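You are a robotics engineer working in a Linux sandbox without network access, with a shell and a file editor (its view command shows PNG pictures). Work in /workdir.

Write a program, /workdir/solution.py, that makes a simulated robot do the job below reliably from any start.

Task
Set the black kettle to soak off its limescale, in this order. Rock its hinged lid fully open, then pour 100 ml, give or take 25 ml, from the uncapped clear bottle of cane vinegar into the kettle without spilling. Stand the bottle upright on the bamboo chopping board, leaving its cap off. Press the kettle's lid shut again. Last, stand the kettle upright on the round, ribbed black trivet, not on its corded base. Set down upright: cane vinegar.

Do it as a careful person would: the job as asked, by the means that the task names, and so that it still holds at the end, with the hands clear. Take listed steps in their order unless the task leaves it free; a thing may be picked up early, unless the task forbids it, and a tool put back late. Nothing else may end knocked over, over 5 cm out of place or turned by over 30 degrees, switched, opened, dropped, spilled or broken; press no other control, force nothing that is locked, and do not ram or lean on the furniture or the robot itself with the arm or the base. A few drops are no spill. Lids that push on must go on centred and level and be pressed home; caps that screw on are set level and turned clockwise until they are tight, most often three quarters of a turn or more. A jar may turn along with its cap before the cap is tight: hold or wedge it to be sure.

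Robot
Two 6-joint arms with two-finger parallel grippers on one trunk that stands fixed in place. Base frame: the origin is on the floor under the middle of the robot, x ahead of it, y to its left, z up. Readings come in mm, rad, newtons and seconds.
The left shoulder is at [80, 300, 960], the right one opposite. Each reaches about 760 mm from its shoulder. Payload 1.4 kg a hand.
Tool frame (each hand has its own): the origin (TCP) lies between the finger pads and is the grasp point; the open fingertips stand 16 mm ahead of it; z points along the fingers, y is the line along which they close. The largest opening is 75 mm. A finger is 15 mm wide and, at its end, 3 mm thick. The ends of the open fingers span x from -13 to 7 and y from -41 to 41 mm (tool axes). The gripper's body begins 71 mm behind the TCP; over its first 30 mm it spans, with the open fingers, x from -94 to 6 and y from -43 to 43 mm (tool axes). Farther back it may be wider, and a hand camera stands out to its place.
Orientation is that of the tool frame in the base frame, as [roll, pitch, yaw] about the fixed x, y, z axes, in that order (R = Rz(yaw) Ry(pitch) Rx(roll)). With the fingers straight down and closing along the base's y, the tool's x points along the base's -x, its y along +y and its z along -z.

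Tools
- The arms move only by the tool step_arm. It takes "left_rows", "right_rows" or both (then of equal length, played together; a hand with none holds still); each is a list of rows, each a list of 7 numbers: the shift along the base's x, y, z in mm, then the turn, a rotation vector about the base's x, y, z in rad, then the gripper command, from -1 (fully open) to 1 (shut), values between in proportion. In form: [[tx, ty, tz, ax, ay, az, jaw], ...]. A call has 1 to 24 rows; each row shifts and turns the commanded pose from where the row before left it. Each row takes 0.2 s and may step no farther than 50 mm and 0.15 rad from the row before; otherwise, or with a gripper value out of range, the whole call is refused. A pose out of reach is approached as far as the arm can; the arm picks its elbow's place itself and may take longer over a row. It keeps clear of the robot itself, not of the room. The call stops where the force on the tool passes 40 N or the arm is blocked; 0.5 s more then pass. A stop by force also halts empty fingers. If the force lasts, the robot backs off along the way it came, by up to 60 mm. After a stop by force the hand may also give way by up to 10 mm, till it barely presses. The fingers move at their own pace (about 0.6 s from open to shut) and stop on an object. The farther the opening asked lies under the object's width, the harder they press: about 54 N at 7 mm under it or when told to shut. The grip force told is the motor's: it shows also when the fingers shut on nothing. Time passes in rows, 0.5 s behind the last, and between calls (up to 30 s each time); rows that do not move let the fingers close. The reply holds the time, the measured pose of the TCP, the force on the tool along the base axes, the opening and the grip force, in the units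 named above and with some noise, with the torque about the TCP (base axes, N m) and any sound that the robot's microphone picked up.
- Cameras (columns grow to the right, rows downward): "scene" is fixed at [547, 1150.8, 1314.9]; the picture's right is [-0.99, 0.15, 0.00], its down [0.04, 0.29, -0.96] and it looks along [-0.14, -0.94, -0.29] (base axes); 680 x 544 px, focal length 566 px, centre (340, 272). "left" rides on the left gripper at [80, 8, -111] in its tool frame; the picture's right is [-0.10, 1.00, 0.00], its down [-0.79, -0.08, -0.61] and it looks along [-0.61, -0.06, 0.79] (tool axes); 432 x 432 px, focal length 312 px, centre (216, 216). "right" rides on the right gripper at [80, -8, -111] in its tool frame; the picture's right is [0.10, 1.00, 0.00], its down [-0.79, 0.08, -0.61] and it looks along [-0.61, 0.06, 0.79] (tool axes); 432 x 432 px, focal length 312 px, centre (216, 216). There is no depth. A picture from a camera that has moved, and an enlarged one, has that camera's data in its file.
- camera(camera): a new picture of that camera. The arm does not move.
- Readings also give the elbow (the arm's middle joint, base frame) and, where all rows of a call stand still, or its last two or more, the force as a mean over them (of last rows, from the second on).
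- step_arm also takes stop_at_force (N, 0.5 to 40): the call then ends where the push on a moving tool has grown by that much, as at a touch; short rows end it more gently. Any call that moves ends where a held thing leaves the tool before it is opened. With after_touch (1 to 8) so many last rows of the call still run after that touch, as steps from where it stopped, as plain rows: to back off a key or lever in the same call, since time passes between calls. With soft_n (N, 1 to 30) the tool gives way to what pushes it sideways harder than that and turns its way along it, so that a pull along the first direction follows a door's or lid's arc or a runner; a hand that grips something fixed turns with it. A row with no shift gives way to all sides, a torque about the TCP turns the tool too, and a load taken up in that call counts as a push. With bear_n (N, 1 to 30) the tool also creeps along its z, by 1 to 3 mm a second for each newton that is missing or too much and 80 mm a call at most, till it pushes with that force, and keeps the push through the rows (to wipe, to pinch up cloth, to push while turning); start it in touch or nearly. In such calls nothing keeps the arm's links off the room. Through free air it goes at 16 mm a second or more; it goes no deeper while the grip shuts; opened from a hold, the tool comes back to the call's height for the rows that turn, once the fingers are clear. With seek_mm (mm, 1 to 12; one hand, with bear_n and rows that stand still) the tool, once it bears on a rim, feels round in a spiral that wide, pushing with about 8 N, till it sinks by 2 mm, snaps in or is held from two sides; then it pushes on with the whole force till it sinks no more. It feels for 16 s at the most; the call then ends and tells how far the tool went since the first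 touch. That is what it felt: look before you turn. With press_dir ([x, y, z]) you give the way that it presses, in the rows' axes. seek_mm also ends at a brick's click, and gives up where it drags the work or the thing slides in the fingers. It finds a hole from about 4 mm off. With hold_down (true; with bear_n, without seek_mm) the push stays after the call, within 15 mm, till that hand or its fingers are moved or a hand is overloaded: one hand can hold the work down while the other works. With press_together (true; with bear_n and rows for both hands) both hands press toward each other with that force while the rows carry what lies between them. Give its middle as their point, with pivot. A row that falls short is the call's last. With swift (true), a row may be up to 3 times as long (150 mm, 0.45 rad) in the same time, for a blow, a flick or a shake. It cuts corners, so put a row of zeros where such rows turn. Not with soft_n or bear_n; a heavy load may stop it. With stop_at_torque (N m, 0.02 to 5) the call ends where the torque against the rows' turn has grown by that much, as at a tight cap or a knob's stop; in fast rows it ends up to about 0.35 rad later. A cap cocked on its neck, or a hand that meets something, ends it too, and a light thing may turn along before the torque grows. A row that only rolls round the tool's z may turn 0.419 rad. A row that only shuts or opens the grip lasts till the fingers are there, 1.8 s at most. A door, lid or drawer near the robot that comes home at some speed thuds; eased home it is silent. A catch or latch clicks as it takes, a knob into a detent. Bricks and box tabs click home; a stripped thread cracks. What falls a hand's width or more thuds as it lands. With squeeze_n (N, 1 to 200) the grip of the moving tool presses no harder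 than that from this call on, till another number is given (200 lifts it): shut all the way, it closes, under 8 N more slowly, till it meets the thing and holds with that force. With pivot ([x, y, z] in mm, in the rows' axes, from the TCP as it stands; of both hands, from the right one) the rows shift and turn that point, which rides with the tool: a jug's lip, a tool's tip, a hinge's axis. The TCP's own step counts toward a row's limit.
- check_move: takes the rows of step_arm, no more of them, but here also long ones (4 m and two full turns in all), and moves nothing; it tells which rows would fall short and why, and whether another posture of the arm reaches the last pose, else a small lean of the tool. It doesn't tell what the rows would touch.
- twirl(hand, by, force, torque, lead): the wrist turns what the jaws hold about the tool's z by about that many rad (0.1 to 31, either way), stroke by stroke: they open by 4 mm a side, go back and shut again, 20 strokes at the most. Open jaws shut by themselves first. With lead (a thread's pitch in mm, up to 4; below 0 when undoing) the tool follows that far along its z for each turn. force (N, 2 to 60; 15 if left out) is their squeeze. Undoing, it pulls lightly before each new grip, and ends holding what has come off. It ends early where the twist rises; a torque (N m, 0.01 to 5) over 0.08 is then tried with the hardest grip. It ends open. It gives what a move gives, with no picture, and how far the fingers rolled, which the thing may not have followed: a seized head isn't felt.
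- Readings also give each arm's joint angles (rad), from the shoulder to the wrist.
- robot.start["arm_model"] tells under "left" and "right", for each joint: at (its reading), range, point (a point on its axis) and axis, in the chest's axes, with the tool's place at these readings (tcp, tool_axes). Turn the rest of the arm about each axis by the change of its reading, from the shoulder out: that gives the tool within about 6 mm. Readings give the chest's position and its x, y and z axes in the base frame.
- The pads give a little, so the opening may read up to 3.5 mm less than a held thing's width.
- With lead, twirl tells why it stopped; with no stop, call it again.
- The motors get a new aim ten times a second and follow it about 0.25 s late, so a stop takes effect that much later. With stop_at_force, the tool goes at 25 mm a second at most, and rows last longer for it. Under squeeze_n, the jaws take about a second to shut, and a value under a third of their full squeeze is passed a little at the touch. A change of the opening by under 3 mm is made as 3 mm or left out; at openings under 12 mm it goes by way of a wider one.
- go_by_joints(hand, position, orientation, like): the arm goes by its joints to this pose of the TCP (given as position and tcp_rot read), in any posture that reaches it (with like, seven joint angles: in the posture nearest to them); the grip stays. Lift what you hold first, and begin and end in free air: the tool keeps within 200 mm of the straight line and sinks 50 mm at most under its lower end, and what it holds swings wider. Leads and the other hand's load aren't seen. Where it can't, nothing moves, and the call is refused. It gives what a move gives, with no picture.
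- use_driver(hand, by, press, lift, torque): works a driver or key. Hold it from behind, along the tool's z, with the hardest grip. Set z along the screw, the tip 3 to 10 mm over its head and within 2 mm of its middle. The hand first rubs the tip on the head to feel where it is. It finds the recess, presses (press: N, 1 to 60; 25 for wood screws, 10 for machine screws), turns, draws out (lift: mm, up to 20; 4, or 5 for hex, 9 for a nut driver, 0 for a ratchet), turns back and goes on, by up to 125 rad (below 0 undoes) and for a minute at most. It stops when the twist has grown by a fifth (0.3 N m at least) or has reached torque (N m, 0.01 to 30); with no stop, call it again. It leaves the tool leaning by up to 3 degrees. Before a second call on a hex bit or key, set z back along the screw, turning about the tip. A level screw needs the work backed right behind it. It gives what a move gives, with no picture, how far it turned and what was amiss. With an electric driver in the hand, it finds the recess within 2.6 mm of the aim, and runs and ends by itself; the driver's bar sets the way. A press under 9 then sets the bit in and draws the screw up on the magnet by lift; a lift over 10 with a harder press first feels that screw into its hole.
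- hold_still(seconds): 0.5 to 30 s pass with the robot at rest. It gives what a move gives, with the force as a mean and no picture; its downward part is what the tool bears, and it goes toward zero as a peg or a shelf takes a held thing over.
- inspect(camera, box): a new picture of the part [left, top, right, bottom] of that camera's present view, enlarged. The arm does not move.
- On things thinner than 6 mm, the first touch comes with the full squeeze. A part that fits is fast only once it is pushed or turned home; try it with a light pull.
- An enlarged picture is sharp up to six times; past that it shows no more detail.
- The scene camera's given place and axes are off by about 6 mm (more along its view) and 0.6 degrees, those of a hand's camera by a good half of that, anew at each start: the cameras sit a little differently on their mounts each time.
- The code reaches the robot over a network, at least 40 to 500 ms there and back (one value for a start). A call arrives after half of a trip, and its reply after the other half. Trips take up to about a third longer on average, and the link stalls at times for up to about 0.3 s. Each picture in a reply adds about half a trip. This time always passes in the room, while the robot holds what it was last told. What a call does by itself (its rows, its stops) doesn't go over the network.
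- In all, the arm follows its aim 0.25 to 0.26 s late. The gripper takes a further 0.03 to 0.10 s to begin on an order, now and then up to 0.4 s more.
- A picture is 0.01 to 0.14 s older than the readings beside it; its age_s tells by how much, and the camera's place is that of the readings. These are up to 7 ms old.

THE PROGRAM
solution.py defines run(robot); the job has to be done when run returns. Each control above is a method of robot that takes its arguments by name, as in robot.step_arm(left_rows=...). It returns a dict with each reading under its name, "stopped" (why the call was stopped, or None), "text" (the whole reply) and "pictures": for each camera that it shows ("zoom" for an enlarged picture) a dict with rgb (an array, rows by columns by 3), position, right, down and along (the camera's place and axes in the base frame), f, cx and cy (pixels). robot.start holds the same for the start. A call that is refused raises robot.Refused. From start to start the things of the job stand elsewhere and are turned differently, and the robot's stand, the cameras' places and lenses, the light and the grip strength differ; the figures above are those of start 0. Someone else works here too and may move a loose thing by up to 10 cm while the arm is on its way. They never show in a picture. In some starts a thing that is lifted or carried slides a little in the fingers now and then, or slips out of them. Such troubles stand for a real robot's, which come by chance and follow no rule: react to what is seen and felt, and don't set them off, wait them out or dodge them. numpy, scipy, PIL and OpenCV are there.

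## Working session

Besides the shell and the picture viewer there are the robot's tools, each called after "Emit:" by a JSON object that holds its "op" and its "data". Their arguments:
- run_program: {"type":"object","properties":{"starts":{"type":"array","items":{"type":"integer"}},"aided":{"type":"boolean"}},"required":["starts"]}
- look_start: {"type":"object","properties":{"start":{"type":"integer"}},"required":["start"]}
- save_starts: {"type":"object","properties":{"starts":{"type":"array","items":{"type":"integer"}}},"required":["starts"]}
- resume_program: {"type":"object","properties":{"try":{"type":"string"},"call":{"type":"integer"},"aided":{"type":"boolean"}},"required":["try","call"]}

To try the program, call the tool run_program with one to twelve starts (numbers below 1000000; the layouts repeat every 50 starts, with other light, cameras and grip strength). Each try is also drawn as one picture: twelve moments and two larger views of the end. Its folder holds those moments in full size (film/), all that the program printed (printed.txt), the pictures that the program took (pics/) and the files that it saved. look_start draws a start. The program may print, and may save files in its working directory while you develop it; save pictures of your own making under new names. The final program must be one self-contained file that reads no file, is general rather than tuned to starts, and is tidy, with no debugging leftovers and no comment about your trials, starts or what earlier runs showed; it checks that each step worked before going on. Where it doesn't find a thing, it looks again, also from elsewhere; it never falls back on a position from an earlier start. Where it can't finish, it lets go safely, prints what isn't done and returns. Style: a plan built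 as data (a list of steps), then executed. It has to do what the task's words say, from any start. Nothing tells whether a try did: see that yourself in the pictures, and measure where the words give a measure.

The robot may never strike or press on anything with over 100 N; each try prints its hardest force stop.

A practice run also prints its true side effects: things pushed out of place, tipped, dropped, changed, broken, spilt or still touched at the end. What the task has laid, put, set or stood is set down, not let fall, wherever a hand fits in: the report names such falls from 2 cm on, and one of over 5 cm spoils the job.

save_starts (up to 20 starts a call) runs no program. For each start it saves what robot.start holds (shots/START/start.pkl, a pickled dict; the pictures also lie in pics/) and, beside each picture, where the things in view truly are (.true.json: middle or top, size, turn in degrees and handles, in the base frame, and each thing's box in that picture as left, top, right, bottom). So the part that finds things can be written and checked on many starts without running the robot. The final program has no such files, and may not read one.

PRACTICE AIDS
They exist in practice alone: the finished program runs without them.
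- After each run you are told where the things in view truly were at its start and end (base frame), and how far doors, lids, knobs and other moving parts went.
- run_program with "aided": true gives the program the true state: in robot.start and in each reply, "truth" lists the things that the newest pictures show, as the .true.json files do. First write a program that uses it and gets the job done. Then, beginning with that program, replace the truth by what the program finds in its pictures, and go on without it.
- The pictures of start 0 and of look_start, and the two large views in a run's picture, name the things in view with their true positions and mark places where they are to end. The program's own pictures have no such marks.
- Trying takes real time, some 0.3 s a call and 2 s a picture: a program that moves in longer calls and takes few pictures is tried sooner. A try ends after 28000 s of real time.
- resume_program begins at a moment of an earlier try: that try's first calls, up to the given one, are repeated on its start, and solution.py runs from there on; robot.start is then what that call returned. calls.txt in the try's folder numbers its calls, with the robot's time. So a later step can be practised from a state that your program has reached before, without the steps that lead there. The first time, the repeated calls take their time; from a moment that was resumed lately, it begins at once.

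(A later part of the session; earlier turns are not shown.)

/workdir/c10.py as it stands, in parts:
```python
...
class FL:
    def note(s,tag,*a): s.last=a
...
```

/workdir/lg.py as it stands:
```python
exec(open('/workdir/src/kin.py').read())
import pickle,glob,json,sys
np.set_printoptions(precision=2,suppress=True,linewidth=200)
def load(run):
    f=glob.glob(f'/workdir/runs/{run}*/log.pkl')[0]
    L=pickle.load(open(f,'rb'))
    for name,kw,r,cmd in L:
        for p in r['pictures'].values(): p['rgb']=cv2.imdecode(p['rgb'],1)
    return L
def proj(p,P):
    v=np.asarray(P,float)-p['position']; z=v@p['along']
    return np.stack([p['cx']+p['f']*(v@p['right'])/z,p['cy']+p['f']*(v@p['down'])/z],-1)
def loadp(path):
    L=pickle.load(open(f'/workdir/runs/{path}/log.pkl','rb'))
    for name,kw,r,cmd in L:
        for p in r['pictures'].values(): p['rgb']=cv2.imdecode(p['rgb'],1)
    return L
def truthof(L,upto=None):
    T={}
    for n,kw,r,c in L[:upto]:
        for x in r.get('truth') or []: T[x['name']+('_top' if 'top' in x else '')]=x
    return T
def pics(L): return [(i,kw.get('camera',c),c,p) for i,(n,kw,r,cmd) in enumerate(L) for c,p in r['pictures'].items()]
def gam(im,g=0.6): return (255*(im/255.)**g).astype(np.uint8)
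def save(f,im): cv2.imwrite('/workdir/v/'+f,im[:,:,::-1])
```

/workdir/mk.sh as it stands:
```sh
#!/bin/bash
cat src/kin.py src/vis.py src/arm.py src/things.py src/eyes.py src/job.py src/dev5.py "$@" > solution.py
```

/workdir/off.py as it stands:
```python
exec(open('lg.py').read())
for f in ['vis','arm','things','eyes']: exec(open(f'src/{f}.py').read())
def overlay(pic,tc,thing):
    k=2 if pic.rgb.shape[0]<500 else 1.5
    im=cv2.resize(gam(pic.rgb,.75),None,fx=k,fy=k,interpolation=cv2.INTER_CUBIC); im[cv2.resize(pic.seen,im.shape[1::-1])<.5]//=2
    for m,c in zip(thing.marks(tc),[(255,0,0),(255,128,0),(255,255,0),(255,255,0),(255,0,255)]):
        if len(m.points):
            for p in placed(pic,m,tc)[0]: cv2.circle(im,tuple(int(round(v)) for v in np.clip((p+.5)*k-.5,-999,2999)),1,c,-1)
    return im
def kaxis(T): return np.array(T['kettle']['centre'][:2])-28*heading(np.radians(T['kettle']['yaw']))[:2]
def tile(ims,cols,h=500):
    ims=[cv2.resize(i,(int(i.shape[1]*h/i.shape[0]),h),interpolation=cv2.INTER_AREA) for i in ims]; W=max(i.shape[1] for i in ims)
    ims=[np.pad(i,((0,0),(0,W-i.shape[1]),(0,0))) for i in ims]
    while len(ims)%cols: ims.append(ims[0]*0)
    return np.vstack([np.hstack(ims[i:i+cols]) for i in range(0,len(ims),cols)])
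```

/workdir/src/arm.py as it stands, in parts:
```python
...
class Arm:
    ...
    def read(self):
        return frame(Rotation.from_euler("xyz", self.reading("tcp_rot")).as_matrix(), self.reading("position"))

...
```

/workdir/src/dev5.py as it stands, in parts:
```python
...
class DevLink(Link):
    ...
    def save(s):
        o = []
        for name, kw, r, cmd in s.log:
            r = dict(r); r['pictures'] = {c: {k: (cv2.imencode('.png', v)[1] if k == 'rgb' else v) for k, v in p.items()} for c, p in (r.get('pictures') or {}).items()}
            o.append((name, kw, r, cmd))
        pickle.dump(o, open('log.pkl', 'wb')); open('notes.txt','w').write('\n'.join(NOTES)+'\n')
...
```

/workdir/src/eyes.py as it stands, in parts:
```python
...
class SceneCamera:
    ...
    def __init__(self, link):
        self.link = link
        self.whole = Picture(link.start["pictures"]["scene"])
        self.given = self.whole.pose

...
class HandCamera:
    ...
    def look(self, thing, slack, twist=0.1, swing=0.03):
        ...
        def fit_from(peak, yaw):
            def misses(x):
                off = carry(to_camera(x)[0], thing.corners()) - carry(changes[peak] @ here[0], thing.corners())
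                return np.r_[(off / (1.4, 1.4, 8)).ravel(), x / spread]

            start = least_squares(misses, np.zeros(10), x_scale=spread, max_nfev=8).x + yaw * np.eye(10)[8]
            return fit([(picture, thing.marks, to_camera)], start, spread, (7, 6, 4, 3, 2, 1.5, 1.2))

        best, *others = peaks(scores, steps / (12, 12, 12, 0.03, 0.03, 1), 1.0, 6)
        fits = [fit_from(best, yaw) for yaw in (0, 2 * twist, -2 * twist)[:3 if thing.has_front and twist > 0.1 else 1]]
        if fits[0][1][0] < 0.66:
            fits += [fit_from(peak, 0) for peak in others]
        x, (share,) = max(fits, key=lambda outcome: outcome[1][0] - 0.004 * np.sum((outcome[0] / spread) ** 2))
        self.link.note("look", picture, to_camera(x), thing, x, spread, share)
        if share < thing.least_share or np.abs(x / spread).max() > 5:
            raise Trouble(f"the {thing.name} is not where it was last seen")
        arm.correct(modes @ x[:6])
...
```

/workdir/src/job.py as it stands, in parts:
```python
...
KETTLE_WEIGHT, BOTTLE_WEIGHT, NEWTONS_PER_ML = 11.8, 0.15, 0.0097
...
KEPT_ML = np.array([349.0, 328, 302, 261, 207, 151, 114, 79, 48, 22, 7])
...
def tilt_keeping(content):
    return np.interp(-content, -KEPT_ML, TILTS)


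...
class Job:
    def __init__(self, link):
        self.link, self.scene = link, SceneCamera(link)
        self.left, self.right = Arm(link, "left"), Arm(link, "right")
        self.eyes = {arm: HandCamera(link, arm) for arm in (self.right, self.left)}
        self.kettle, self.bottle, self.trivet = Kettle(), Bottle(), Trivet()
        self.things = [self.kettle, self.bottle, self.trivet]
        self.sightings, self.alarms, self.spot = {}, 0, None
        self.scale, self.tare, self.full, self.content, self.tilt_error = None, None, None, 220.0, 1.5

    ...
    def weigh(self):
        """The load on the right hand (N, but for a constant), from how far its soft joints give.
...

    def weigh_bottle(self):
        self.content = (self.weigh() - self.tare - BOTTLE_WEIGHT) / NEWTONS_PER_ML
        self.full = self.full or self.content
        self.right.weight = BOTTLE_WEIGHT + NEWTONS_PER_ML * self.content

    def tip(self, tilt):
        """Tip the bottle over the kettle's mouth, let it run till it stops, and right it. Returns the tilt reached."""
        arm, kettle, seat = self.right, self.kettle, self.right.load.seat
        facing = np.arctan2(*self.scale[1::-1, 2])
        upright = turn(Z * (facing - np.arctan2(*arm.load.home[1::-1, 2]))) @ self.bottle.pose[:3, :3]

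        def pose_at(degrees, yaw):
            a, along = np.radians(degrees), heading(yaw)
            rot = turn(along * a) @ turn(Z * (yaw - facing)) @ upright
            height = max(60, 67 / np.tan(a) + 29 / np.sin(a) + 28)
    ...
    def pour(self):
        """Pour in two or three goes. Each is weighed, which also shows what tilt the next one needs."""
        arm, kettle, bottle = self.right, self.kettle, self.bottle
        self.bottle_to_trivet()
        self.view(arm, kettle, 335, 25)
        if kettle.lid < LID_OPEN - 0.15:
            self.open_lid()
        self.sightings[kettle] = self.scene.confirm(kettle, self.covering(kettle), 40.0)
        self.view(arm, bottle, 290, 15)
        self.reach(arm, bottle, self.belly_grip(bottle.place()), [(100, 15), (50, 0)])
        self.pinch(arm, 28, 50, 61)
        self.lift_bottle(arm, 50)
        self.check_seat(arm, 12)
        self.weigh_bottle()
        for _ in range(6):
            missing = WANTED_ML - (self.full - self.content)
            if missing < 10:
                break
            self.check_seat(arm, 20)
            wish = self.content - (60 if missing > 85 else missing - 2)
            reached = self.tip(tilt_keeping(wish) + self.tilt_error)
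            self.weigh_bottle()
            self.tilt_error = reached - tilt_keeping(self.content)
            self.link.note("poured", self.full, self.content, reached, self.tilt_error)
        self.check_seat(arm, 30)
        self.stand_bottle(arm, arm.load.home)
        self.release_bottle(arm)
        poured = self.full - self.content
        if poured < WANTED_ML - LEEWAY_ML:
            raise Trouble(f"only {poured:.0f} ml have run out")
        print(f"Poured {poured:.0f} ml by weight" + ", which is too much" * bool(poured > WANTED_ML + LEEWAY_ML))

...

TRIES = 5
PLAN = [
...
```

```bash
cd /workdir && export OMP_NUM_THREADS=1 OPENBLAS_NUM_THREADS=1; cp src/eyes.py /tmp/eyes0.py; for v in "s/0.03, 0.03, 1), 1.0, 6)/0.03, 0.03, 1), 1.0, 12)/" "s/steps \/ (12, 12, 12, 0.03, 0.03, 1), 1.0, 6)/steps[:, 3:5], 0.025, 8)/"; do sed "$v" /tmp/eyes0.py > src/eyes.py; echo "$v"; python3 c10.py bottle 028,029 far; done; cp /tmp/eyes0.py src/eyes.py
```

```text
s/0.03, 0.03, 1), 1.0, 6)/0.03, 0.03, 1), 1.0, 12)/
029_start2 180 bottle True 0.57/1.2/1mm 0.40/3.0/18mm 0.57/1.2/0mm 0.55/1.9/2mm
029_start6 140 bottle True 0.44/1.1/5mm 0.49/0.7/0mm 0.47/2.0/0mm 0.48/1.3/0mm
180 trials; wrong 2 rejected 0 median share 0.6225396825396825
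s/steps \/ (12, 12, 12, 0.03, 0.03, 1), 1.0, 6)/steps[:, 3:5], 0.025, 8)/
029_start2 180 bottle True 0.57/1.2/0mm 0.40/3.0/18mm 0.56/1.2/1mm 0.55/1.9/1mm
029_start6 140 bottle True 0.43/1.1/5mm 0.48/0.7/0mm 0.47/2.0/0mm 0.48/1.3/0mm
180 trials; wrong 2 rejected 0 median share 0.6223260073260073
```

```bash
cd /workdir && export OMP_NUM_THREADS=1 OPENBLAS_NUM_THREADS=1; sed -i "s/steps \/ (12, 12, 12, 0.03, 0.03, 1), 1.0, 6)/steps[:, 3:5], 0.025, 9)/" src/eyes.py; time timeout 570 python3 c10.py bottle,kettle,trivet 029
```

```text
029_start2 180 bottle True 0.57/1.2/0mm 0.40/3.0/18mm 0.56/1.2/1mm 0.55/1.9/1mm
029_start6 140 bottle True 0.43/1.1/5mm 0.48/0.7/0mm 0.47/2.0/0mm 0.48/1.3/0mm
1052 trials; wrong 2 rejected 0 median share 0.7625714018166495
real	2m57.338s
user	5m44.835s
sys	0m3.451s
```

```bash
cd /workdir && cat > w3.py <<'E'
import numpy as np,glob
TILTS = np.array([70.0, 74, 77, 80, 83, 86, 88, 90, 92, 94, 96])
KEPT = np.array([349.0, 328, 302, 261, 207, 151, 114, 79, 48, 22, 7])
D=[]
for f in sorted(glob.glob('runs/02[6-9]*/notes.txt')+glob.glob('runs/03*/notes.txt')):
    k=0.0102/0.0097 if f<'runs/029' else 1
    if f>'runs/030': continue
    v=np.array([[float(x) for x in l.split()[2:5]] for l in open(f) if l.startswith('   poured')])
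    if len(v): v[:,:2]*=k; D.append(v)
for s in (1.05,1,.95,.92,.88,.84,.8):
    E=[v[:,2]-np.interp(-v[:,1],-KEPT*s,TILTS) for v in D]
    w=np.concatenate([e-e.mean() for e in E]); wi=np.sqrt((w**2).sum()/(len(w)-len(E)))
    print(s,'mean %.2f across %.2f within %.2f trend %.2f'%(np.concatenate(E).mean(),np.std([e.mean() for e in E],ddof=1),wi,np.mean([e[-1]-e[0] for e in E])))
A=np.vstack(D); print(np.polyfit(A[:,2]-88,A[:,1],1), np.polyfit(A[:,1],A[:,2],1), len(A))
E
python3 w3.py
```

```text
1.05 mean 1.65 across 0.39 within 0.39 trend 0.14
1 mean 2.03 across 0.41 within 0.39 trend 0.04
0.95 mean 2.45 across 0.46 within 0.41 trend -0.08
0.92 mean 2.72 across 0.49 within 0.44 trend -0.16
0.88 mean 3.12 across 0.54 within 0.48 trend -0.27
0.84 mean 3.55 across 0.60 within 0.54 trend -0.40
0.8 mean 4.03 across 0.68 within 0.61 trend -0.55
[-18.95039232 151.89747017] [-4.90897041e-02  9.54744131e+01] 35
```

```bash
cd /workdir && python3 - <<'E'
def sub(f,a,b):
    s=open(f).read(); assert s.count(a)==1,(f,a,s.count(a)); open(f,'w').write(s.replace(a,b))
J='src/job.py'
sub(J,"self.scale, self.tare, self.full, self.content, self.tilt_error = None, None, None, 220.0, 1.5",
"self.scale, self.tare, self.full, self.content, self.lags = None, None, None, 220.0, [2.0]")
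sub(J,'''    def weigh_bottle(self):
        self.content = (self.weigh() - self.tare - BOTTLE_WEIGHT) / NEWTONS_PER_ML
        self.full = self.full or self.content
        self.right.weight = BOTTLE_WEIGHT + NEWTONS_PER_ML * self.content
''','''    def weigh_bottle(self):
        """How much is in the held bottle (ml)."""
        self.right.weight = self.weigh() - self.tare
        return (self.right.weight - BOTTLE_WEIGHT) / NEWTONS_PER_ML

    def pour_down_to(self, wish):
        """One go. The flow stops some degrees behind what the bottle's shape would say; weighing shows that lag."""
        reached = self.tip(tilt_keeping(wish) + np.mean(self.lags))
        weighed = self.weigh_bottle()
        self.lags.append(reached - tilt_keeping(weighed))
        by_shape = np.interp(reached - np.mean(self.lags), TILTS, KEPT_ML)
        self.content = (weighed + min(by_shape, self.content)) / 2
        self.link.note("poured", self.full, self.content, reached, self.lags[-1], weighed)
''')
sub(J,'''        self.weigh_bottle()
        for _ in range(6):''','''        self.content = (self.weigh_bottle() + self.weigh_bottle()) / 2
        self.full = self.full or self.content
        for _ in range(6):''')
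sub(J,'''            wish = self.content - (60 if missing > 85 else missing - 2)
            reached = self.tip(tilt_keeping(wish) + self.tilt_error)
            self.weigh_bottle()
            self.tilt_error = reached - tilt_keeping(self.content)
            self.link.note("poured", self.full, self.content, reached, self.tilt_error)
''','''            self.pour_down_to(self.content - (60 if missing > 85 else missing - 3))
''')
sub(J,'if missing < 10:','if missing < 12:')
sub(J,'"""Pour in two or three goes. Each is weighed, which also shows what tilt the next one needs."""','"""Pour in two or three goes, weighing the bottle before and after each."""')
sub(J,"TRIES = 5","TRIES = 8")
E
./mk.sh
```

```text
(no output)
```

Emit:
{"op": "run_program", "data": {"starts": [15,16,17,18,50,51,53,55], "aided": true}}

```text
start 15: the program ran to its end; ended at 467 s after 257 calls; force stops 0; side effects: none; picture: runs/030_start15/film.png
truly, at the start (base frame, mm): kettle lid middle [566.0, -199.0, 1099.0], turned to -0.0 degrees (shut 0.0, open 82.0); cane vinegar bottle middle [685.0, 140.0, 1001.0], turned -142.0 degrees; kettle middle [551.0, -223.0, 998.0], turned -121.0 degrees; chopping board top [610.0, 470.0, 918.0], turned -90.0 degrees; trivet top [501.0, 34.0, 918.0], turned -10.0 degrees; kettle switch middle [456.0, -194.0, 922.0], turned to -0.0 degrees (shut 0.0, open 14.0); bottle cap middle [550.0, 190.0, 909.0], turned -90.0 degrees; mug middle [530.0, -460.0, 947.0], turned -150.0 degrees; spotted baking dish middle [550.0, 500.0, 939.0], turned -105.0 degrees; trivet middle [501.0, 34.0, 909.0], turned -10.0 degrees; browned chicken drumstick middle [580.0, 464.0, 947.0], turned -90.0 degrees; browned chicken thigh middle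 [534.0, 540.0, 946.0], turned -90.0 degrees; bamboo chopping board middle [615.0, 469.0, 914.0], turned -92.0 degrees; crockery cupboard door middle [455.0, 287.0, 510.0], turned to 0.0 degrees (shut 0.0, open 94.0)
truly, at the end (base frame, mm): kettle lid middle [500.0, 24.0, 1117.0], turned to -0.0 degrees (shut 0.0, open 82.0); cane vinegar bottle middle [704.0, 329.0, 1019.0], turned -127.0 degrees; kettle middle [507.0, -3.0, 1016.0], turned -76.0 degrees; chopping board top [610.0, 470.0, 918.0], turned -90.0 degrees; kettle switch middle [419.0, -50.0, 940.0], turned to 0.0 degrees (shut 0.0, open 14.0); mug middle [530.0, -460.0, 947.0], turned -150.0 degrees
truly, parts that move: kettle lid turns from 0 (shut) to 82 (open) degrees: -0 at the start, -0 to 82 on the way, -0 at the end; kettle switch turns from 0 (shut) to 14 (open) degrees: -0 at the start, -0 to -0 on the way, 0 at the end; crockery cupboard door turns from 0 (shut) to 94 (open) degrees: 0 at the start, 0 to 0 on the way, 0 at the end
Poured 89 ml by weight

start 16: the program ran to its end; ended at 506 s after 249 calls; force stops 0; side effects: none; picture: runs/030_start16/film.png
truly, at the start (base frame, mm): kettle lid middle [440.0, -189.0, 1099.0], turned to -0.0 degrees (shut 0.0, open 82.0); cane vinegar bottle middle [574.0, 161.0, 1001.0], turned -67.0 degrees; kettle middle [427.0, -214.0, 998.0], turned -116.0 degrees; chopping board top [510.0, 470.0, 918.0], turned -90.0 degrees; trivet top [421.0, 29.0, 918.0], turned 88.0 degrees; bottle cap middle [450.0, 190.0, 909.0], turned -90.0 degrees; mug middle [430.0, -460.0, 947.0], turned -150.0 degrees; spotted baking dish middle [450.0, 500.0, 939.0], turned -105.0 degrees; browned chicken drumstick middle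 [480.0, 464.0, 947.0], turned -90.0 degrees; browned chicken thigh middle [434.0, 540.0, 946.0], turned -90.0 degrees; bamboo chopping board middle [515.0, 469.0, 914.0], turned -92.0 degrees; trivet middle [421.0, 29.0, 909.0], turned 88.0 degrees
truly, at the end (base frame, mm): kettle lid middle [419.0, 22.0, 1117.0], turned to -0.0 degrees (shut 0.0, open 82.0); cane vinegar bottle middle [616.0, 326.0, 1019.0], turned -49.0 degrees; kettle middle [427.0, -5.0, 1016.0], turned -71.0 degrees; chopping board top [510.0, 470.0, 918.0], turned -90.0 degrees; mug middle [430.0, -460.0, 947.0], turned -150.0 degrees; browned chicken thigh middle [434.0, 540.0, 946.0], turned -90.0 degrees; spotted baking dish middle [450.0, 500.0, 939.0], turned -105.0 degrees
truly, parts that move: kettle lid turns from 0 (shut) to 82 (open) degrees: -0 at the start, -0 to 82 on the way, -0 at the end; kettle switch turns from 0 (shut) to 14 (open) degrees: -0 at the start, -0 to -0 on the way, 0 at the end
Poured 94 ml by weight

start 17: the program ran to its end; ended at 490 s after 276 calls; force stops 0; side effects: none; picture: runs/030_start17/film.png
truly, at the start (base frame, mm): kettle lid middle [602.0, -331.0, 1099.0], turned to -0.0 degrees (shut 0.0, open 82.0); cane vinegar bottle middle [738.0, 57.0, 1001.0], turned -41.0 degrees; kettle middle [575.0, -338.0, 998.0], turned -163.0 degrees; trivet top [556.0, -65.0, 918.0], turned -72.0 degrees; kettle switch middle [524.0, -252.0, 922.0], turned to -0.0 degrees (shut 0.0, open 14.0); spotted baking dish middle [600.0, 400.0, 939.0], turned -105.0 degrees; browned chicken thigh middle [584.0, 440.0, 946.0], turned -90.0 degrees; trivet middle [556.0, -65.0, 909.0], turned -72.0 degrees; browned chicken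 drumstick middle [630.0, 364.0, 947.0], turned -90.0 degrees; bottle cap middle [600.0, 90.0, 909.0], turned -90.0 degrees; bamboo chopping board middle [665.0, 369.0, 914.0], turned -92.0 degrees; crockery cupboard door middle [505.0, 187.0, 510.0], turned to 0.0 degrees (shut 0.0, open 94.0)
truly, at the end (base frame, mm): kettle lid middle [554.0, -83.0, 1117.0], turned to -0.0 degrees (shut 0.0, open 82.0); cane vinegar bottle middle [780.0, 230.0, 1019.0], turned -23.0 degrees; kettle middle [552.0, -111.0, 1016.0], turned -93.0 degrees; kettle switch middle [455.0, -129.0, 940.0], turned to 0.0 degrees (shut 0.0, open 14.0)
truly, parts that move: kettle lid turns from 0 (shut) to 82 (open) degrees: -0 at the start, -0 to 82 on the way, -0 at the end; kettle switch turns from 0 (shut) to 14 (open) degrees: -0 at the start, -0 to -0 on the way, 0 at the end; crockery cupboard door turns from 0 (shut) to 94 (open) degrees: 0 at the start, 0 to 0 on the way, 0 at the end
Poured 95 ml by weight

start 18: the program ran to its end; ended at 742 s after 440 calls; force stops 0; side effects: none; picture: runs/030_start18/film.png
truly, at the start (base frame, mm): kettle lid middle [541.0, -233.0, 1099.0], turned to -0.0 degrees (shut 0.0, open 82.0); cane vinegar bottle middle [631.0, 156.0, 1001.0], turned 169.0 degrees; kettle middle [543.0, -205.0, 998.0], turned 86.0 degrees; chopping board top [560.0, 470.0, 918.0], turned -90.0 degrees; trivet top [480.0, 40.0, 918.0], turned -90.0 degrees; bottle cap middle [500.0, 190.0, 909.0], turned -90.0 degrees; mug middle [480.0, -460.0, 947.0], turned -150.0 degrees; spotted baking dish middle [500.0, 500.0, 939.0], turned -105.0 degrees; browned chicken drumstick middle [530.0, 464.0, 947.0], turned -90.0 degrees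; trivet middle [480.0, 40.0, 909.0], turned -90.0 degrees; browned chicken thigh middle [484.0, 540.0, 946.0], turned -90.0 degrees; bamboo chopping board middle [565.0, 469.0, 914.0], turned -92.0 degrees; kettle switch middle [641.0, -187.0, 922.0], turned to -0.0 degrees (shut 0.0, open 14.0); crockery cupboard door middle [405.0, 287.0, 510.0], turned to 0.0 degrees (shut 0.0, open 94.0)
truly, at the end (base frame, mm): kettle lid middle [478.0, 46.0, 1117.0], turned to -0.0 degrees (shut 0.0, open 82.0); cane vinegar bottle middle [648.0, 307.0, 1019.0], turned 176.0 degrees; kettle middle [493.0, 22.0, 1016.0], turned -57.0 degrees; chopping board top [560.0, 470.0, 918.0], turned -90.0 degrees; mug middle [480.0, -460.0, 947.0], turned -150.0 degrees; kettle switch middle [425.0, -50.0, 940.0], turned to 0.0 degrees (shut 0.0, open 14.0); browned chicken thigh middle [484.0, 540.0, 946.0], turned -90.0 degrees
truly, parts that move: kettle lid turns from 0 (shut) to 82 (open) degrees: -0 at the start, -0 to 82 on the way, -0 at the end; kettle switch turns from 0 (shut) to 14 (open) degrees: -0 at the start, -0 to -0 on the way, 0 at the end; crockery cupboard door turns from 0 (shut) to 94 (open) degrees: 0 at the start, 0 to 0 on the way, 0 at the end
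Trouble with 'pour 100 ml of vinegar into the kettle': the right arm has no clear way
Trouble with 'pour 100 ml of vinegar into the kettle': the bottle does not sit in the fingers as it should
Poured 94 ml by weight
Trouble with 'stand the kettle on the trivet': the kettle has not come down where it should

start 50: the program ran to its end; ended at 713 s after 414 calls; force stops 0; side effects: none; picture: runs/030_start50/film.png
truly, at the start (base frame, mm): kettle lid middle [484.0, -261.0, 1099.0], turned to -0.0 degrees (shut 0.0, open 82.0); cane vinegar bottle middle [594.0, 169.0, 1001.0], turned -107.0 degrees; kettle middle [469.0, -237.0, 998.0], turned 122.0 degrees; chopping board top [510.0, 470.0, 918.0], turned -90.0 degrees; trivet top [430.0, 40.0, 918.0], turned -90.0 degrees; bottle cap middle [450.0, 190.0, 909.0], turned -90.0 degrees; mug middle [430.0, -460.0, 947.0], turned -150.0 degrees; spotted baking dish middle [450.0, 500.0, 939.0], turned -105.0 degrees; browned chicken drumstick middle [480.0, 464.0, 947.0], turned -90.0 degrees; browned chicken thigh middle [434.0, 540.0, 946.0], turned -90.0 degrees; bamboo chopping board middle [515.0, 469.0, 914.0], turned -92.0 degrees; trivet middle [430.0, 40.0, 909.0], turned -90.0 degrees; kettle switch middle [539.0, -166.0, 922.0], turned to -0.0 degrees (shut 0.0, open 14.0)
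truly, at the end (base frame, mm): kettle lid middle [426.0, 43.0, 1117.0], turned to -0.0 degrees (shut 0.0, open 82.0); cane vinegar bottle middle [584.0, 332.0, 1019.0], turned -83.0 degrees; kettle middle [438.0, 17.0, 1016.0], turned -64.0 degrees; chopping board top [510.0, 470.0, 918.0], turned -90.0 degrees; mug middle [430.0, -460.0, 947.0], turned -150.0 degrees; browned chicken thigh middle [434.0, 540.0, 946.0], turned -90.0 degrees; spotted baking dish middle [450.0, 500.0, 939.0], turned -105.0 degrees
truly, parts that move: kettle lid turns from 0 (shut) to 82 (open) degrees: -0 at the start, -0 to 82 on the way, -0 at the end; kettle switch turns from 0 (shut) to 14 (open) degrees: -0 at the start, -0 to -0 on the way, 0 at the end
Trouble with 'pass the bottle to the pouring hand by way of the trivet': the left arm stopped: stopped in row 5 (left hand): the held thing left the tool; the commanded pose is now the measured one
Trouble with 'pour 100 ml of vinegar into the kettle': the right arm has no clear way
Trouble with 'pour 100 ml of vinegar into the kettle': the right arm stopped: stopped in row 6 (right hand): the held thing left the tool; the commanded pose is now the measured one
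Poured 99 ml by weight

start 51: the program ran to its end; ended at 489 s after 273 calls; force stops 0; side effects: none; picture: runs/030_start51/film.png
truly, at the start (base frame, mm): kettle lid middle [520.0, -240.0, 1099.0], turned to -0.0 degrees (shut 0.0, open 82.0); cane vinegar bottle middle [666.0, 137.0, 1001.0], turned 17.0 degrees; kettle middle [535.0, -216.0, 998.0], turned 60.0 degrees; chopping board top [610.0, 470.0, 918.0], turned -90.0 degrees; trivet top [503.0, 23.0, 918.0], turned -1.0 degrees; bottle cap middle [550.0, 190.0, 909.0], turned -90.0 degrees; mug middle [530.0, -460.0, 947.0], turned -150.0 degrees; spotted baking dish middle [550.0, 500.0, 939.0], turned -105.0 degrees; kettle switch middle [630.0, -243.0, 922.0], turned to -0.0 degrees (shut 0.0, open 14.0); trivet middle [503.0, 23.0, 909.0], turned -1.0 degrees; browned chicken drumstick middle [580.0, 464.0, 947.0], turned -90.0 degrees; browned chicken thigh middle [534.0, 540.0, 946.0], turned -90.0 degrees; bamboo chopping board middle [615.0, 469.0, 914.0], turned -92.0 degrees; crockery cupboard door middle [455.0, 287.0, 510.0], turned to 0.0 degrees (shut 0.0, open 94.0)
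truly, at the end (base frame, mm): kettle lid middle [494.0, 26.0, 1117.0], turned to -0.0 degrees (shut 0.0, open 82.0); cane vinegar bottle middle [700.0, 310.0, 1019.0], turned 32.0 degrees; kettle middle [504.0, 0.0, 1016.0], turned -69.0 degrees; chopping board top [610.0, 470.0, 918.0], turned -90.0 degrees; kettle switch middle [422.0, -57.0, 940.0], turned to 0.0 degrees (shut 0.0, open 14.0); mug middle [530.0, -460.0, 947.0], turned -150.0 degrees
truly, parts that move: kettle lid turns from 0 (shut) to 82 (open) degrees: -0 at the start, -0 to 82 on the way, -0 at the end; kettle switch turns from 0 (shut) to 14 (open) degrees: -0 at the start, -0 to -0 on the way, 0 at the end; crockery cupboard door turns from 0 (shut) to 94 (open) degrees: 0 at the start, 0 to 0 on the way, 0 at the end
Trouble with 'pass the bottle to the pouring hand by way of the trivet': the right arm stopped: out of reach
Poured 98 ml by weight

start 53: the program ran to its end; ended at 663 s after 495 calls; force stops 0; side effects: none; picture: runs/030_start53/film.png
truly, at the start (base frame, mm): kettle lid middle [490.0, -139.0, 1099.0], turned to -0.0 degrees (shut 0.0, open 82.0); cane vinegar bottle middle [615.0, 121.0, 1001.0], turned 74.0 degrees; kettle middle [518.0, -139.0, 998.0], turned 2.0 degrees; chopping board top [560.0, 520.0, 918.0], turned -90.0 degrees; trivet top [446.0, 89.0, 918.0], turned 87.0 degrees; bottle cap middle [500.0, 240.0, 909.0], turned -90.0 degrees; mug middle [480.0, -410.0, 947.0], turned -150.0 degrees; trivet middle [446.0, 89.0, 909.0], turned 87.0 degrees; spotted baking dish middle [500.0, 550.0, 939.0], turned -105.0 degrees; browned chicken drumstick middle [530.0, 514.0, 947.0], turned -90.0 degrees; bamboo chopping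 board middle [565.0, 519.0, 914.0], turned -92.0 degrees; browned chicken thigh middle [484.0, 590.0, 946.0], turned -90.0 degrees; crockery cupboard door middle [405.0, 337.0, 510.0], turned to 0.0 degrees (shut 0.0, open 94.0); kettle base middle [749.0, -337.0, 911.0], turned 180.0 degrees
truly, at the end (base frame, mm): kettle lid middle [412.0, 79.0, 1114.0], turned to -0.0 degrees (shut 0.0, open 82.0); cane vinegar bottle middle [671.0, 370.0, 1019.0], turned 98.0 degrees; kettle middle [435.0, 58.0, 1015.0], turned -67.0 degrees; chopping board top [560.0, 520.0, 918.0], turned -90.0 degrees; mug middle [480.0, -410.0, 947.0], turned -150.0 degrees
truly, parts that move: kettle lid turns from 0 (shut) to 82 (open) degrees: -0 at the start, -0 to 82 on the way, -0 at the end; crockery cupboard door turns from 0 (shut) to 94 (open) degrees: 0 at the start, 0 to 0 on the way, 0 at the end; kettle switch turns from 0 (shut) to 14 (open) degrees: -0 at the start, -0 to -0 on the way, -0 at the end
Poured 99 ml by weight
Trouble with 'see that all stands where it should': the trivet is not to be seen
Trouble with 'see that all stands where it should': the trivet is not to be seen
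Trouble with 'see that all stands where it should': the trivet is not to be seen
Trouble with 'see that all stands where it should': the trivet is not to be seen
Trouble with 'see that all stands where it should': the trivet is not to be seen
Trouble with 'see that all stands where it should': the trivet is not to be seen
Trouble with 'see that all stands where it should': the trivet is not to be seen
Trouble with 'see that all stands where it should': the trivet is not to be seen
NOT DONE see that all stands where it should

start 55: the program ran to its end; ended at 419 s after 239 calls; force stops 0; side effects: none; picture: runs/030_start55/film.png
truly, at the start (base frame, mm): kettle lid middle [562.0, -161.0, 1099.0], turned to -0.0 degrees (shut 0.0, open 82.0); cane vinegar bottle middle [558.0, 176.0, 1001.0], turned 81.0 degrees; kettle middle [562.0, -189.0, 998.0], turned -87.0 degrees; chopping board top [560.0, 520.0, 918.0], turned -90.0 degrees; trivet top [510.0, 35.0, 918.0], turned -2.0 degrees; kettle switch middle [467.0, -218.0, 922.0], turned to -0.0 degrees (shut 0.0, open 14.0); bottle cap middle [500.0, 240.0, 909.0], turned -90.0 degrees; mug middle [480.0, -410.0, 947.0], turned -150.0 degrees; spotted baking dish middle [500.0, 550.0, 939.0], turned -105.0 degrees; browned chicken drumstick middle [530.0, 514.0, 947.0], turned -90.0 degrees; trivet middle [510.0, 35.0, 909.0], turned -2.0 degrees; bamboo chopping board middle [565.0, 519.0, 914.0], turned -92.0 degrees; browned chicken thigh middle [484.0, 590.0, 946.0], turned -90.0 degrees; crockery cupboard door middle [405.0, 337.0, 510.0], turned to 0.0 degrees (shut 0.0, open 94.0); kettle base middle [749.0, -337.0, 911.0], turned 180.0 degrees
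truly, at the end (base frame, mm): kettle lid middle [510.0, 29.0, 1117.0], turned to -0.0 degrees (shut 0.0, open 82.0); cane vinegar bottle middle [659.0, 368.0, 1019.0], turned 101.0 degrees; kettle middle [516.0, 2.0, 1016.0], turned -77.0 degrees; chopping board top [560.0, 520.0, 918.0], turned -90.0 degrees; mug middle [480.0, -410.0, 947.0], turned -150.0 degrees; kettle switch middle [427.0, -44.0, 940.0], turned to 0.0 degrees (shut 0.0, open 14.0)
truly, parts that move: kettle lid turns from 0 (shut) to 82 (open) degrees: -0 at the start, -0 to 82 on the way, -0 at the end; kettle switch turns from 0 (shut) to 14 (open) degrees: -0 at the start, -0 to -0 on the way, 0 at the end; crockery cupboard door turns from 0 (shut) to 94 (open) degrees: 0 at the start, 0 to 0 on the way, 0 at the end
Poured 103 ml by weight
```

```bash
cd /workdir; sed -n '/MARK.*shut_lid/,$p' runs/030_start53/notes.txt | head -24 | cut -c1-200; echo; sed -n '/MARK.*bottle_to_trivet/,$p' runs/030_start18/notes.txt | grep -vE 'look|survey' | cut -c1-200; grep -B6 -A3 TROUBLE runs/030_start51/notes.txt | cut -c1-200; ls runs/030_start53 | head -80 | tr '\n' ' '
```

```text
MARK 243 t 393.3 shut_lid
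   look 245 kettle share 0.99 x [-0.1  0.1 -0.2 -0.1 -0.1  0.5 -0.5  0.1  0.1  0. ] err [-1.  7.] tilt 0 yaw 1 lid -0/-0.0
   look 248 kettle share 0.99 x [-0.1 -0.1 -0.1 -0.  -0.1  0.   0.1  0.2  0.   0. ] err [-1.  8.] tilt 0 yaw 1 lid -0/-0.0
   pinch 250 t 403.4 p [ 515. -230. 1000.] off [ 1.1 -1.4  1. ] [-1.9 -0.3  0.7] lag 5 gap 22.0 ofs [-0.2  0.8 -1.2  1.6  1.3  1.8]
   unmoved 251 trivet ('0.89', array([ 0., -0.,  0.]))
   down 252 t 426.2 p [ 493.  -16. 1019.] off [-4.   2.9  1.4] [-1.9 -0.8  1.3] lag 7 gap 22.0 ofs [-0.2  0.8 -1.2  1.6  1.3  1.8]
      err [-1.  4.] tilt 1 yaw -0 lid 0/-0.0 foot 915
   look 256 kettle share 0.88 x [-0.6  0.6  0.3  0.2 -0.2  1.2 -1.9  0.1 -0.2  0. ] err [-0. 10.] tilt 8 yaw -1 lid -0/-0.0
MARK 257 t 435.5 kettle_to_trivet
TROUBLE 283 ['check_result', 'survey'] the trivet is not to be seen
TROUBLE 310 ['survey'] the trivet is not to be seen
TROUBLE 337 ['survey'] the trivet is not to be seen
   survey 349 bottle 0.78 [669. 388. 918.] err [-2. 18.] tilt 0
TROUBLE 375 ['check_result', 'survey'] the trivet is not to be seen
   survey 387 bottle 0.74 [668. 388. 918.] err [-3. 18.] tilt 0
TROUBLE 413 ['check_result', 'survey'] the trivet is not to be seen
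TROUBLE 440 ['survey'] the trivet is not to be seen
TROUBLE 467 ['survey'] the trivet is not to be seen
TROUBLE 494 ['survey'] the trivet is not to be seen

MARK 119 t 185.5 bottle_to_trivet
   pinch 132 t 203.5 p [ 481.   52. 1007.] off [1.4 0.6 1.8] [-0.3  0.1  0.1] lag 5 gap 56.3 ofs [-0.9  1.2 -0.7  2.4  2.2  4.2]
   seat 136 share 0.57 [-1.4 -0.3 -1.5] [-0.1  2.1  0.2]
   weigh 147 2.606 sd 0.098 joints [2.56 2.51 2.7 ] band 1.14
   weigh 158 2.794 sd 0.175 joints [2.66 3.46 2.51] band 1.03
   seat 159 share 0.53 [-0.  -0.2 -0. ] [-0.1  0.   0.2]
   unmoved 161 kettle ('0.58', array([-0., -0.,  0.]))
   tip 86.0 at 86.18 164 t 266.5 p [ 508.  -17. 1157.] off [-1.4 -2.3  7.9] [ 0.2 -0.9 -0. ] lag 27 gap 55.7 ofs [-0.9  1.2 -0.7  2.4  2.2  4.2]
     true tilt 86 err [ 5. -7. -1.]
   weigh 178 2.072 sd 0.057 joints [2.01 2.14 2.08] band 1.09
   poured 178 248.87 184.38 86.18 1.95 184.15
   seat 179 share 0.68 [17.1  0.1  3.4] [-0.  -2.5  0.1]
TROUBLE 179 ['pour', 'pour_down_to', 'tip', 'choose'] the right arm has no clear way
   sink 184 6:2.8(7) 2:3.7(3) -2:0.9(2) -6:0.0(2)
   down 187 t 300.3 p [ 483.   55. 1023.] off [0.8 2.  8.5] [ 1.1 -1.2  0.2] lag 8 gap 55.7 ofs [-0.9  1.2 -0.7  2.4  2.2  4.2]
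      err [4. 6.] tilt 4 foot 920
   front 201 [ 1.33 82.73  0.84]
   pinch 216 t 335.5 p [ 484.   57. 1006.] off [0.3 1.4 0.4] [-0.2 -0.1  0.1] lag 3 gap 55.7 ofs [-0.8  0.8 -0.4  2.6  1.9  4.3]
   seat 220 share 0.36 [-1.2  0.1  5.3] [-0.  -1.8  0. ]
   weigh 231 1.854 sd 0.087 joints [1.48 1.86 2.13] band 0.81
   weigh 242 1.753 sd 0.096 joints [1.83 1.39 1.9 ] band 0.66
   seat 243 share 0.35 [-11.8  -0.9  -1.6] [ 0.1  1.8 -0.1]
   sink 249 6:0.1(45) 2:0.4(45)
   down 250 t 387.4 p [ 485.   59. 1049.] off [ 8.1  8.8 41.3] [ 4.8 -5.5  0.1] lag 54 gap 52.5 ofs [-0.8  0.8 -0.4  2.6  1.9  4.3]
      err [ 7. 12.] tilt 6 foot 963
   sink 256 6:0.2(44) 2:0.3(44)
   down 257 t 394.3 p [ 481.   56. 1049.] off [ 4.   5.4 40.8] [ 4.1 -4.4  0.1] lag 82 gap 52.2 ofs [-0.8  0.8 -0.4  2.6  1.9  4.3]
      err [ 4. 11.] tilt 4 foot 962
   front 269 [ 1.53 82.38  0.83]
   pinch 281 t 427.3 p [ 490.   50. 1005.] off [0.3 0.2 0.1] [-0.3  0.   0.1] lag 3 gap 55.7 ofs [-0.7  0.2  0.2  2.5  1.7  4.3]
   seat 285 share 0.60 [-1.3  0.1 -0.7] [-0.1  0.5  0.2]
   weigh 296 2.072 sd 0.132 joints [2.33 2.   1.92] band 1.10
   weigh 307 2.179 sd 0.150 joints [2.44 2.41 1.85] band 1.17
   seat 308 share 0.58 [ 0.2  0.1 -0.3] [-0.   0.2  0. ]
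   unmoved 311 kettle ('0.65', array([-0.,  1., -0.]))
   tip 87.9 at 87.97 315 t 492.3 p [ 500.  -21. 1155.] off [-1.9 -0.9  3.5] [ 0.2 -0.5  0.2] lag 20 gap 55.7 ofs [-0.7  0.2  0.2  2.5  1.7  4.3]
     true tilt 88 err [-3. -0. -1.]
   weigh 329 1.813 sd 0.072 joints [1.75 2.29 1.59] band 1.12
   poured 329 248.87 155.32 87.97 2.32 157.45
   seat 330 share 0.61 [-0.1  0.1  0.3] [-0.  -0.2  0.1]
   sink 334 6:3.3(8) 2:3.9(4) -2:1.4(2) -6:-0.3(2)
   down 337 t 526.1 p [ 491.   51. 1007.] off [ 1.1 -0.3  8.5] [ 0.8 -1.1 -0.2] lag 5 gap 55.7 ofs [-0.7  0.2  0.2  2.5  1.7  4.3]
      err [-2.  2.] tilt 1 foot 920
MARK 343 t 537.5 pour
   spot 344 [640.35 308.74 918.  ]
   pinch 353 t 554.2 p [ 496.   52. 1096.] off [1.  0.5 0.1] [-0.1 -0.1 -0.2] lag 4 gap 27.0 ofs [ 0.3 -0.6  1.1 -0.8 -1.2  1.1]
   seat 357 share 0.73 [-1.  -0.2  1. ] [ 0.1  0.9 -0.4]
   sink 361 6:5.2(11) 2:3.6(7) -2:5.3(2) -6:0.9(1) -10:0.1(1)
   down 365 t 569.3 p [ 645.  309. 1096.] off [ 3.2 -0.2 11.2] [-0.1 -1.3 -0.2] lag 7 gap 27.0 ofs [ 0.3 -0.6  1.1 -0.8 -1.2  1.1]
      err [ 1. -1.] tilt 1 foot 919
MARK 370 t 577.9 bottle_to_board
   pinch 383 t 596.4 p [ 522. -227. 1176.] off [1.1 0.2 0.2] [0.2 0.4 0. ] lag 3 gap 22.9 ofs [-0.6 -0.2  0.3  1.7  1.9  3.6]
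  heard 384 ['heard: click']
MARK 389 t 607.2 shut_lid
   pinch 401 t 621.6 p [ 538. -277.  998.] off [ 1.  -1.6 -0.8] [-1.8 -0.2  0.3] lag 9 gap 22.0 ofs [-0.8 -0.   0.1  1.9  1.8  4.3]
   unmoved 402 trivet ('0.94', array([ 0., -0., -0.]))
   down 403 t 644.1 p [ 527.  -68. 1034.] off [ 3.8  5.9 16.7] [ 0.5 -2.8  1.1] lag 11 gap 22.0 ofs [-0.8 -0.   0.1  1.9  1.8  4.3]
      err [6. 9.] tilt 5 yaw -3 lid 0/-0.0 foot 934
TROUBLE 404 ['kettle_to_trivet', 'haul'] the kettle has not come down where it should
   down 406 t 666.7 p [ 542. -272. 1013.] off [ 4.4  3.1 13.8] [-0.3 -3.   1.5] lag 8 gap 22.0 ofs [-0.8 -0.   0.1  1.9  1.8  4.3]
      err [5. 6.] tilt 4 yaw -3 lid 0/-0.0 foot 912
   down 408 t 680.9 p [ 544. -273. 1013.] off [ 6.4  2.4 14.2] [-0.6 -3.2  1.2] lag 8 gap 22.0 ofs [-0.8 -0.   0.1  1.9  1.8  4.3]
      err [6. 5.] tilt 4 yaw -3 lid 0/-0.0 foot 912
   front 419 [ 1.   -0.36  0.76]
   pinch 431 t 710.4 p [ 559. -266. 1000.] off [ 2.7 -0.8  0.4] [-1.5 -0.6  0.3] lag 4 gap 22.0 ofs [-0.7 -0.2  0.1  2.   1.3  4.5]
   unmoved 432 trivet ('0.92', array([-0., -0., -0.]))
   down 433 t 732.0 p [ 546.  -59. 1019.] off [0.8 4.  1.7] [ 0.7 -1.4  0.6] lag 6 gap 22.0 ofs [-0.7 -0.2  0.1  2.   1.3  4.5]
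      err [-0.  5.] tilt 3 yaw -2 lid 0/-0.0 foot 919
MARK 438 t 740.6 kettle_to_trivet
MARK 440 t 740.6 check_result
   pinch 57 t 89.0 p [ 510. -170. 1124.] off [1.5 0.4 1. ] [ 0.1 -0.2 -0. ] lag 3 gap 23.2 ofs [ 1.   1.7 -1.4  2.3 -2.1 -1.4]
   look 61 kettle share 0.66 x [ 0.3 -0.3 -0.8 -0.3  0.2  0.7 -0.4 -0.7 -0.6 -0.1] err [-1. -2.] tilt 0 yaw -0 lid 82/82.0
MARK 61 t 97.5 open_lid
   weigh 74 0.230 sd 0.054 joints [ 0.76  0.02 -0.05] band 1.09
MARK 74 t 125.6 weigh_empty_hand
  !! 75 out of reach
TROUBLE 75 ['bottle_to_trivet', 'carry_bottle', 'rest', 'travel', 'send'] the right arm stopped: out of reach
   survey 80 kettle 0.76 [ 506. -200.  900.] err [ -8. -11.] tilt 0 yaw 1 lid -1/82.0
   survey 80 bottle 0.74 [663. 120. 900.] err [ -3. -17.] tilt 0
   survey 80 trivet 0.91 [497.   9. 900.] err [ -6. -14.] tilt 0
calls.txt film film.png log.pkl notes.txt o013_bottle.jpg o013_kettle.jpg o013_trivet.jpg o015_trivet.jpg o018_kettle.jpg o020_kettle.jpg o025_kettle.jpg o033_kettle.jpg o035_kettle.jpg o038_kettle.jpg o047_kettle.jpg o049_kettle.jpg o054_kettle.jpg o063_kettle.jpg o080_bottle.jpg o082_bottle.jpg o085_bottle.jpg o094_bottle.jpg o097_trivet.jpg o104_bottle.jpg o107_kettle.jpg o110_bottle.jpg o112_bottle.jpg o115_bottle.jpg o123_bottle.jpg o146_bottle.jpg o148_kettle.jpg o166_bottle.jpg o168_kettle.jpg o187_bottle.jpg o199_bottle.jpg o204_bottle.jpg o206_bottle.jpg o209_bottle.jpg o214_bottle.jpg o227_bottle.jpg o230_kettle.jpg o232_kettle.jpg o235_kettle.jpg o243_kettle.jpg o245_kettle.jpg o248_kettle.jpg o251_trivet.jpg o256_kettle.jpg o349_bottle.jpg o387_bottle.jpg pics printed.txt solution.py 
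```

View /workdir/runs/030_start53/film.png

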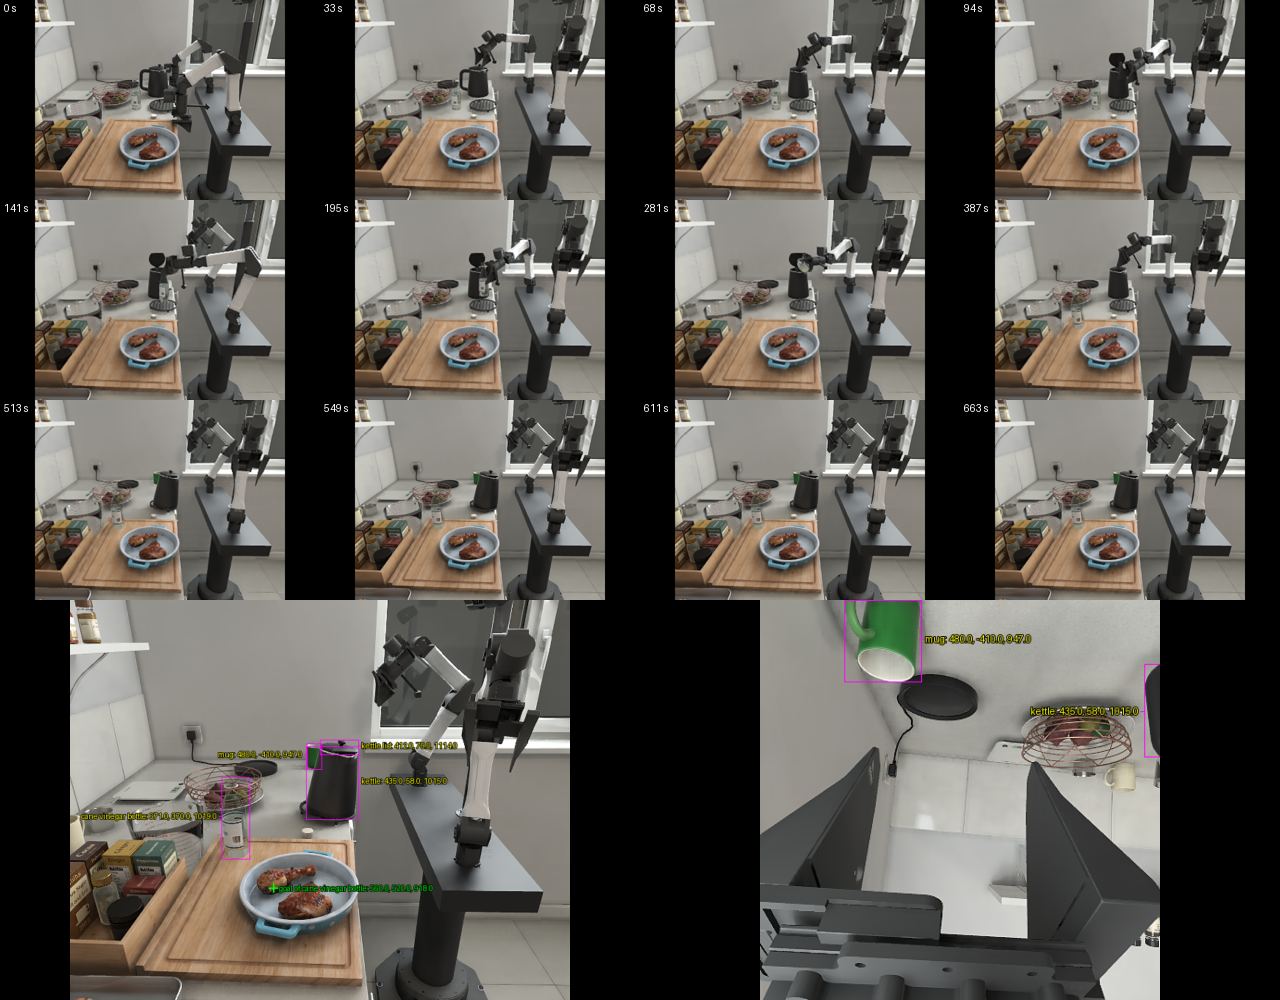

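```bash
cd /workdir && ls runs/030_start53/pics | sed -n '1,400p' | tr '\n' ' ' | grep -oE '[0-9]+_[a-z]+.png' | awk -F_ '$1>=50 && $1<=75' | tr '\n' ' '; sed -n '250,262p' runs/030_start53/calls.txt | cut -c1-150; cat > pv.py <<'E'
exec(open('off.py').read())
L=loadp(sys.argv[1]); ims=[]
for i in map(int,sys.argv[2:]):
    im=gam(list(L[i][2]['pictures'].values())[0]['rgb'],.6).copy(); cv2.putText(im,str(i),(5,25),0,.8,(255,255,0),2); ims.append(im)
save('a.png',tile(ims,min(3,len(ims)),560))
E
python3 pv.py 030_start53 251 253 256 258
```

```text
057_right.png 060_right.png 065_right.png 250 403.4 s step_arm
251 403.5 s inspect
252 426.2 s step_arm
253 426.3 s inspect
254 427.8 s step_arm
255 429.7 s step_arm
256 429.8 s camera
257 435.5 s step_arm
258 435.6 s inspect
259 436.2 s inspect
260 436.4 s inspect
261 437.1 s inspect
262 437.8 s inspect
```

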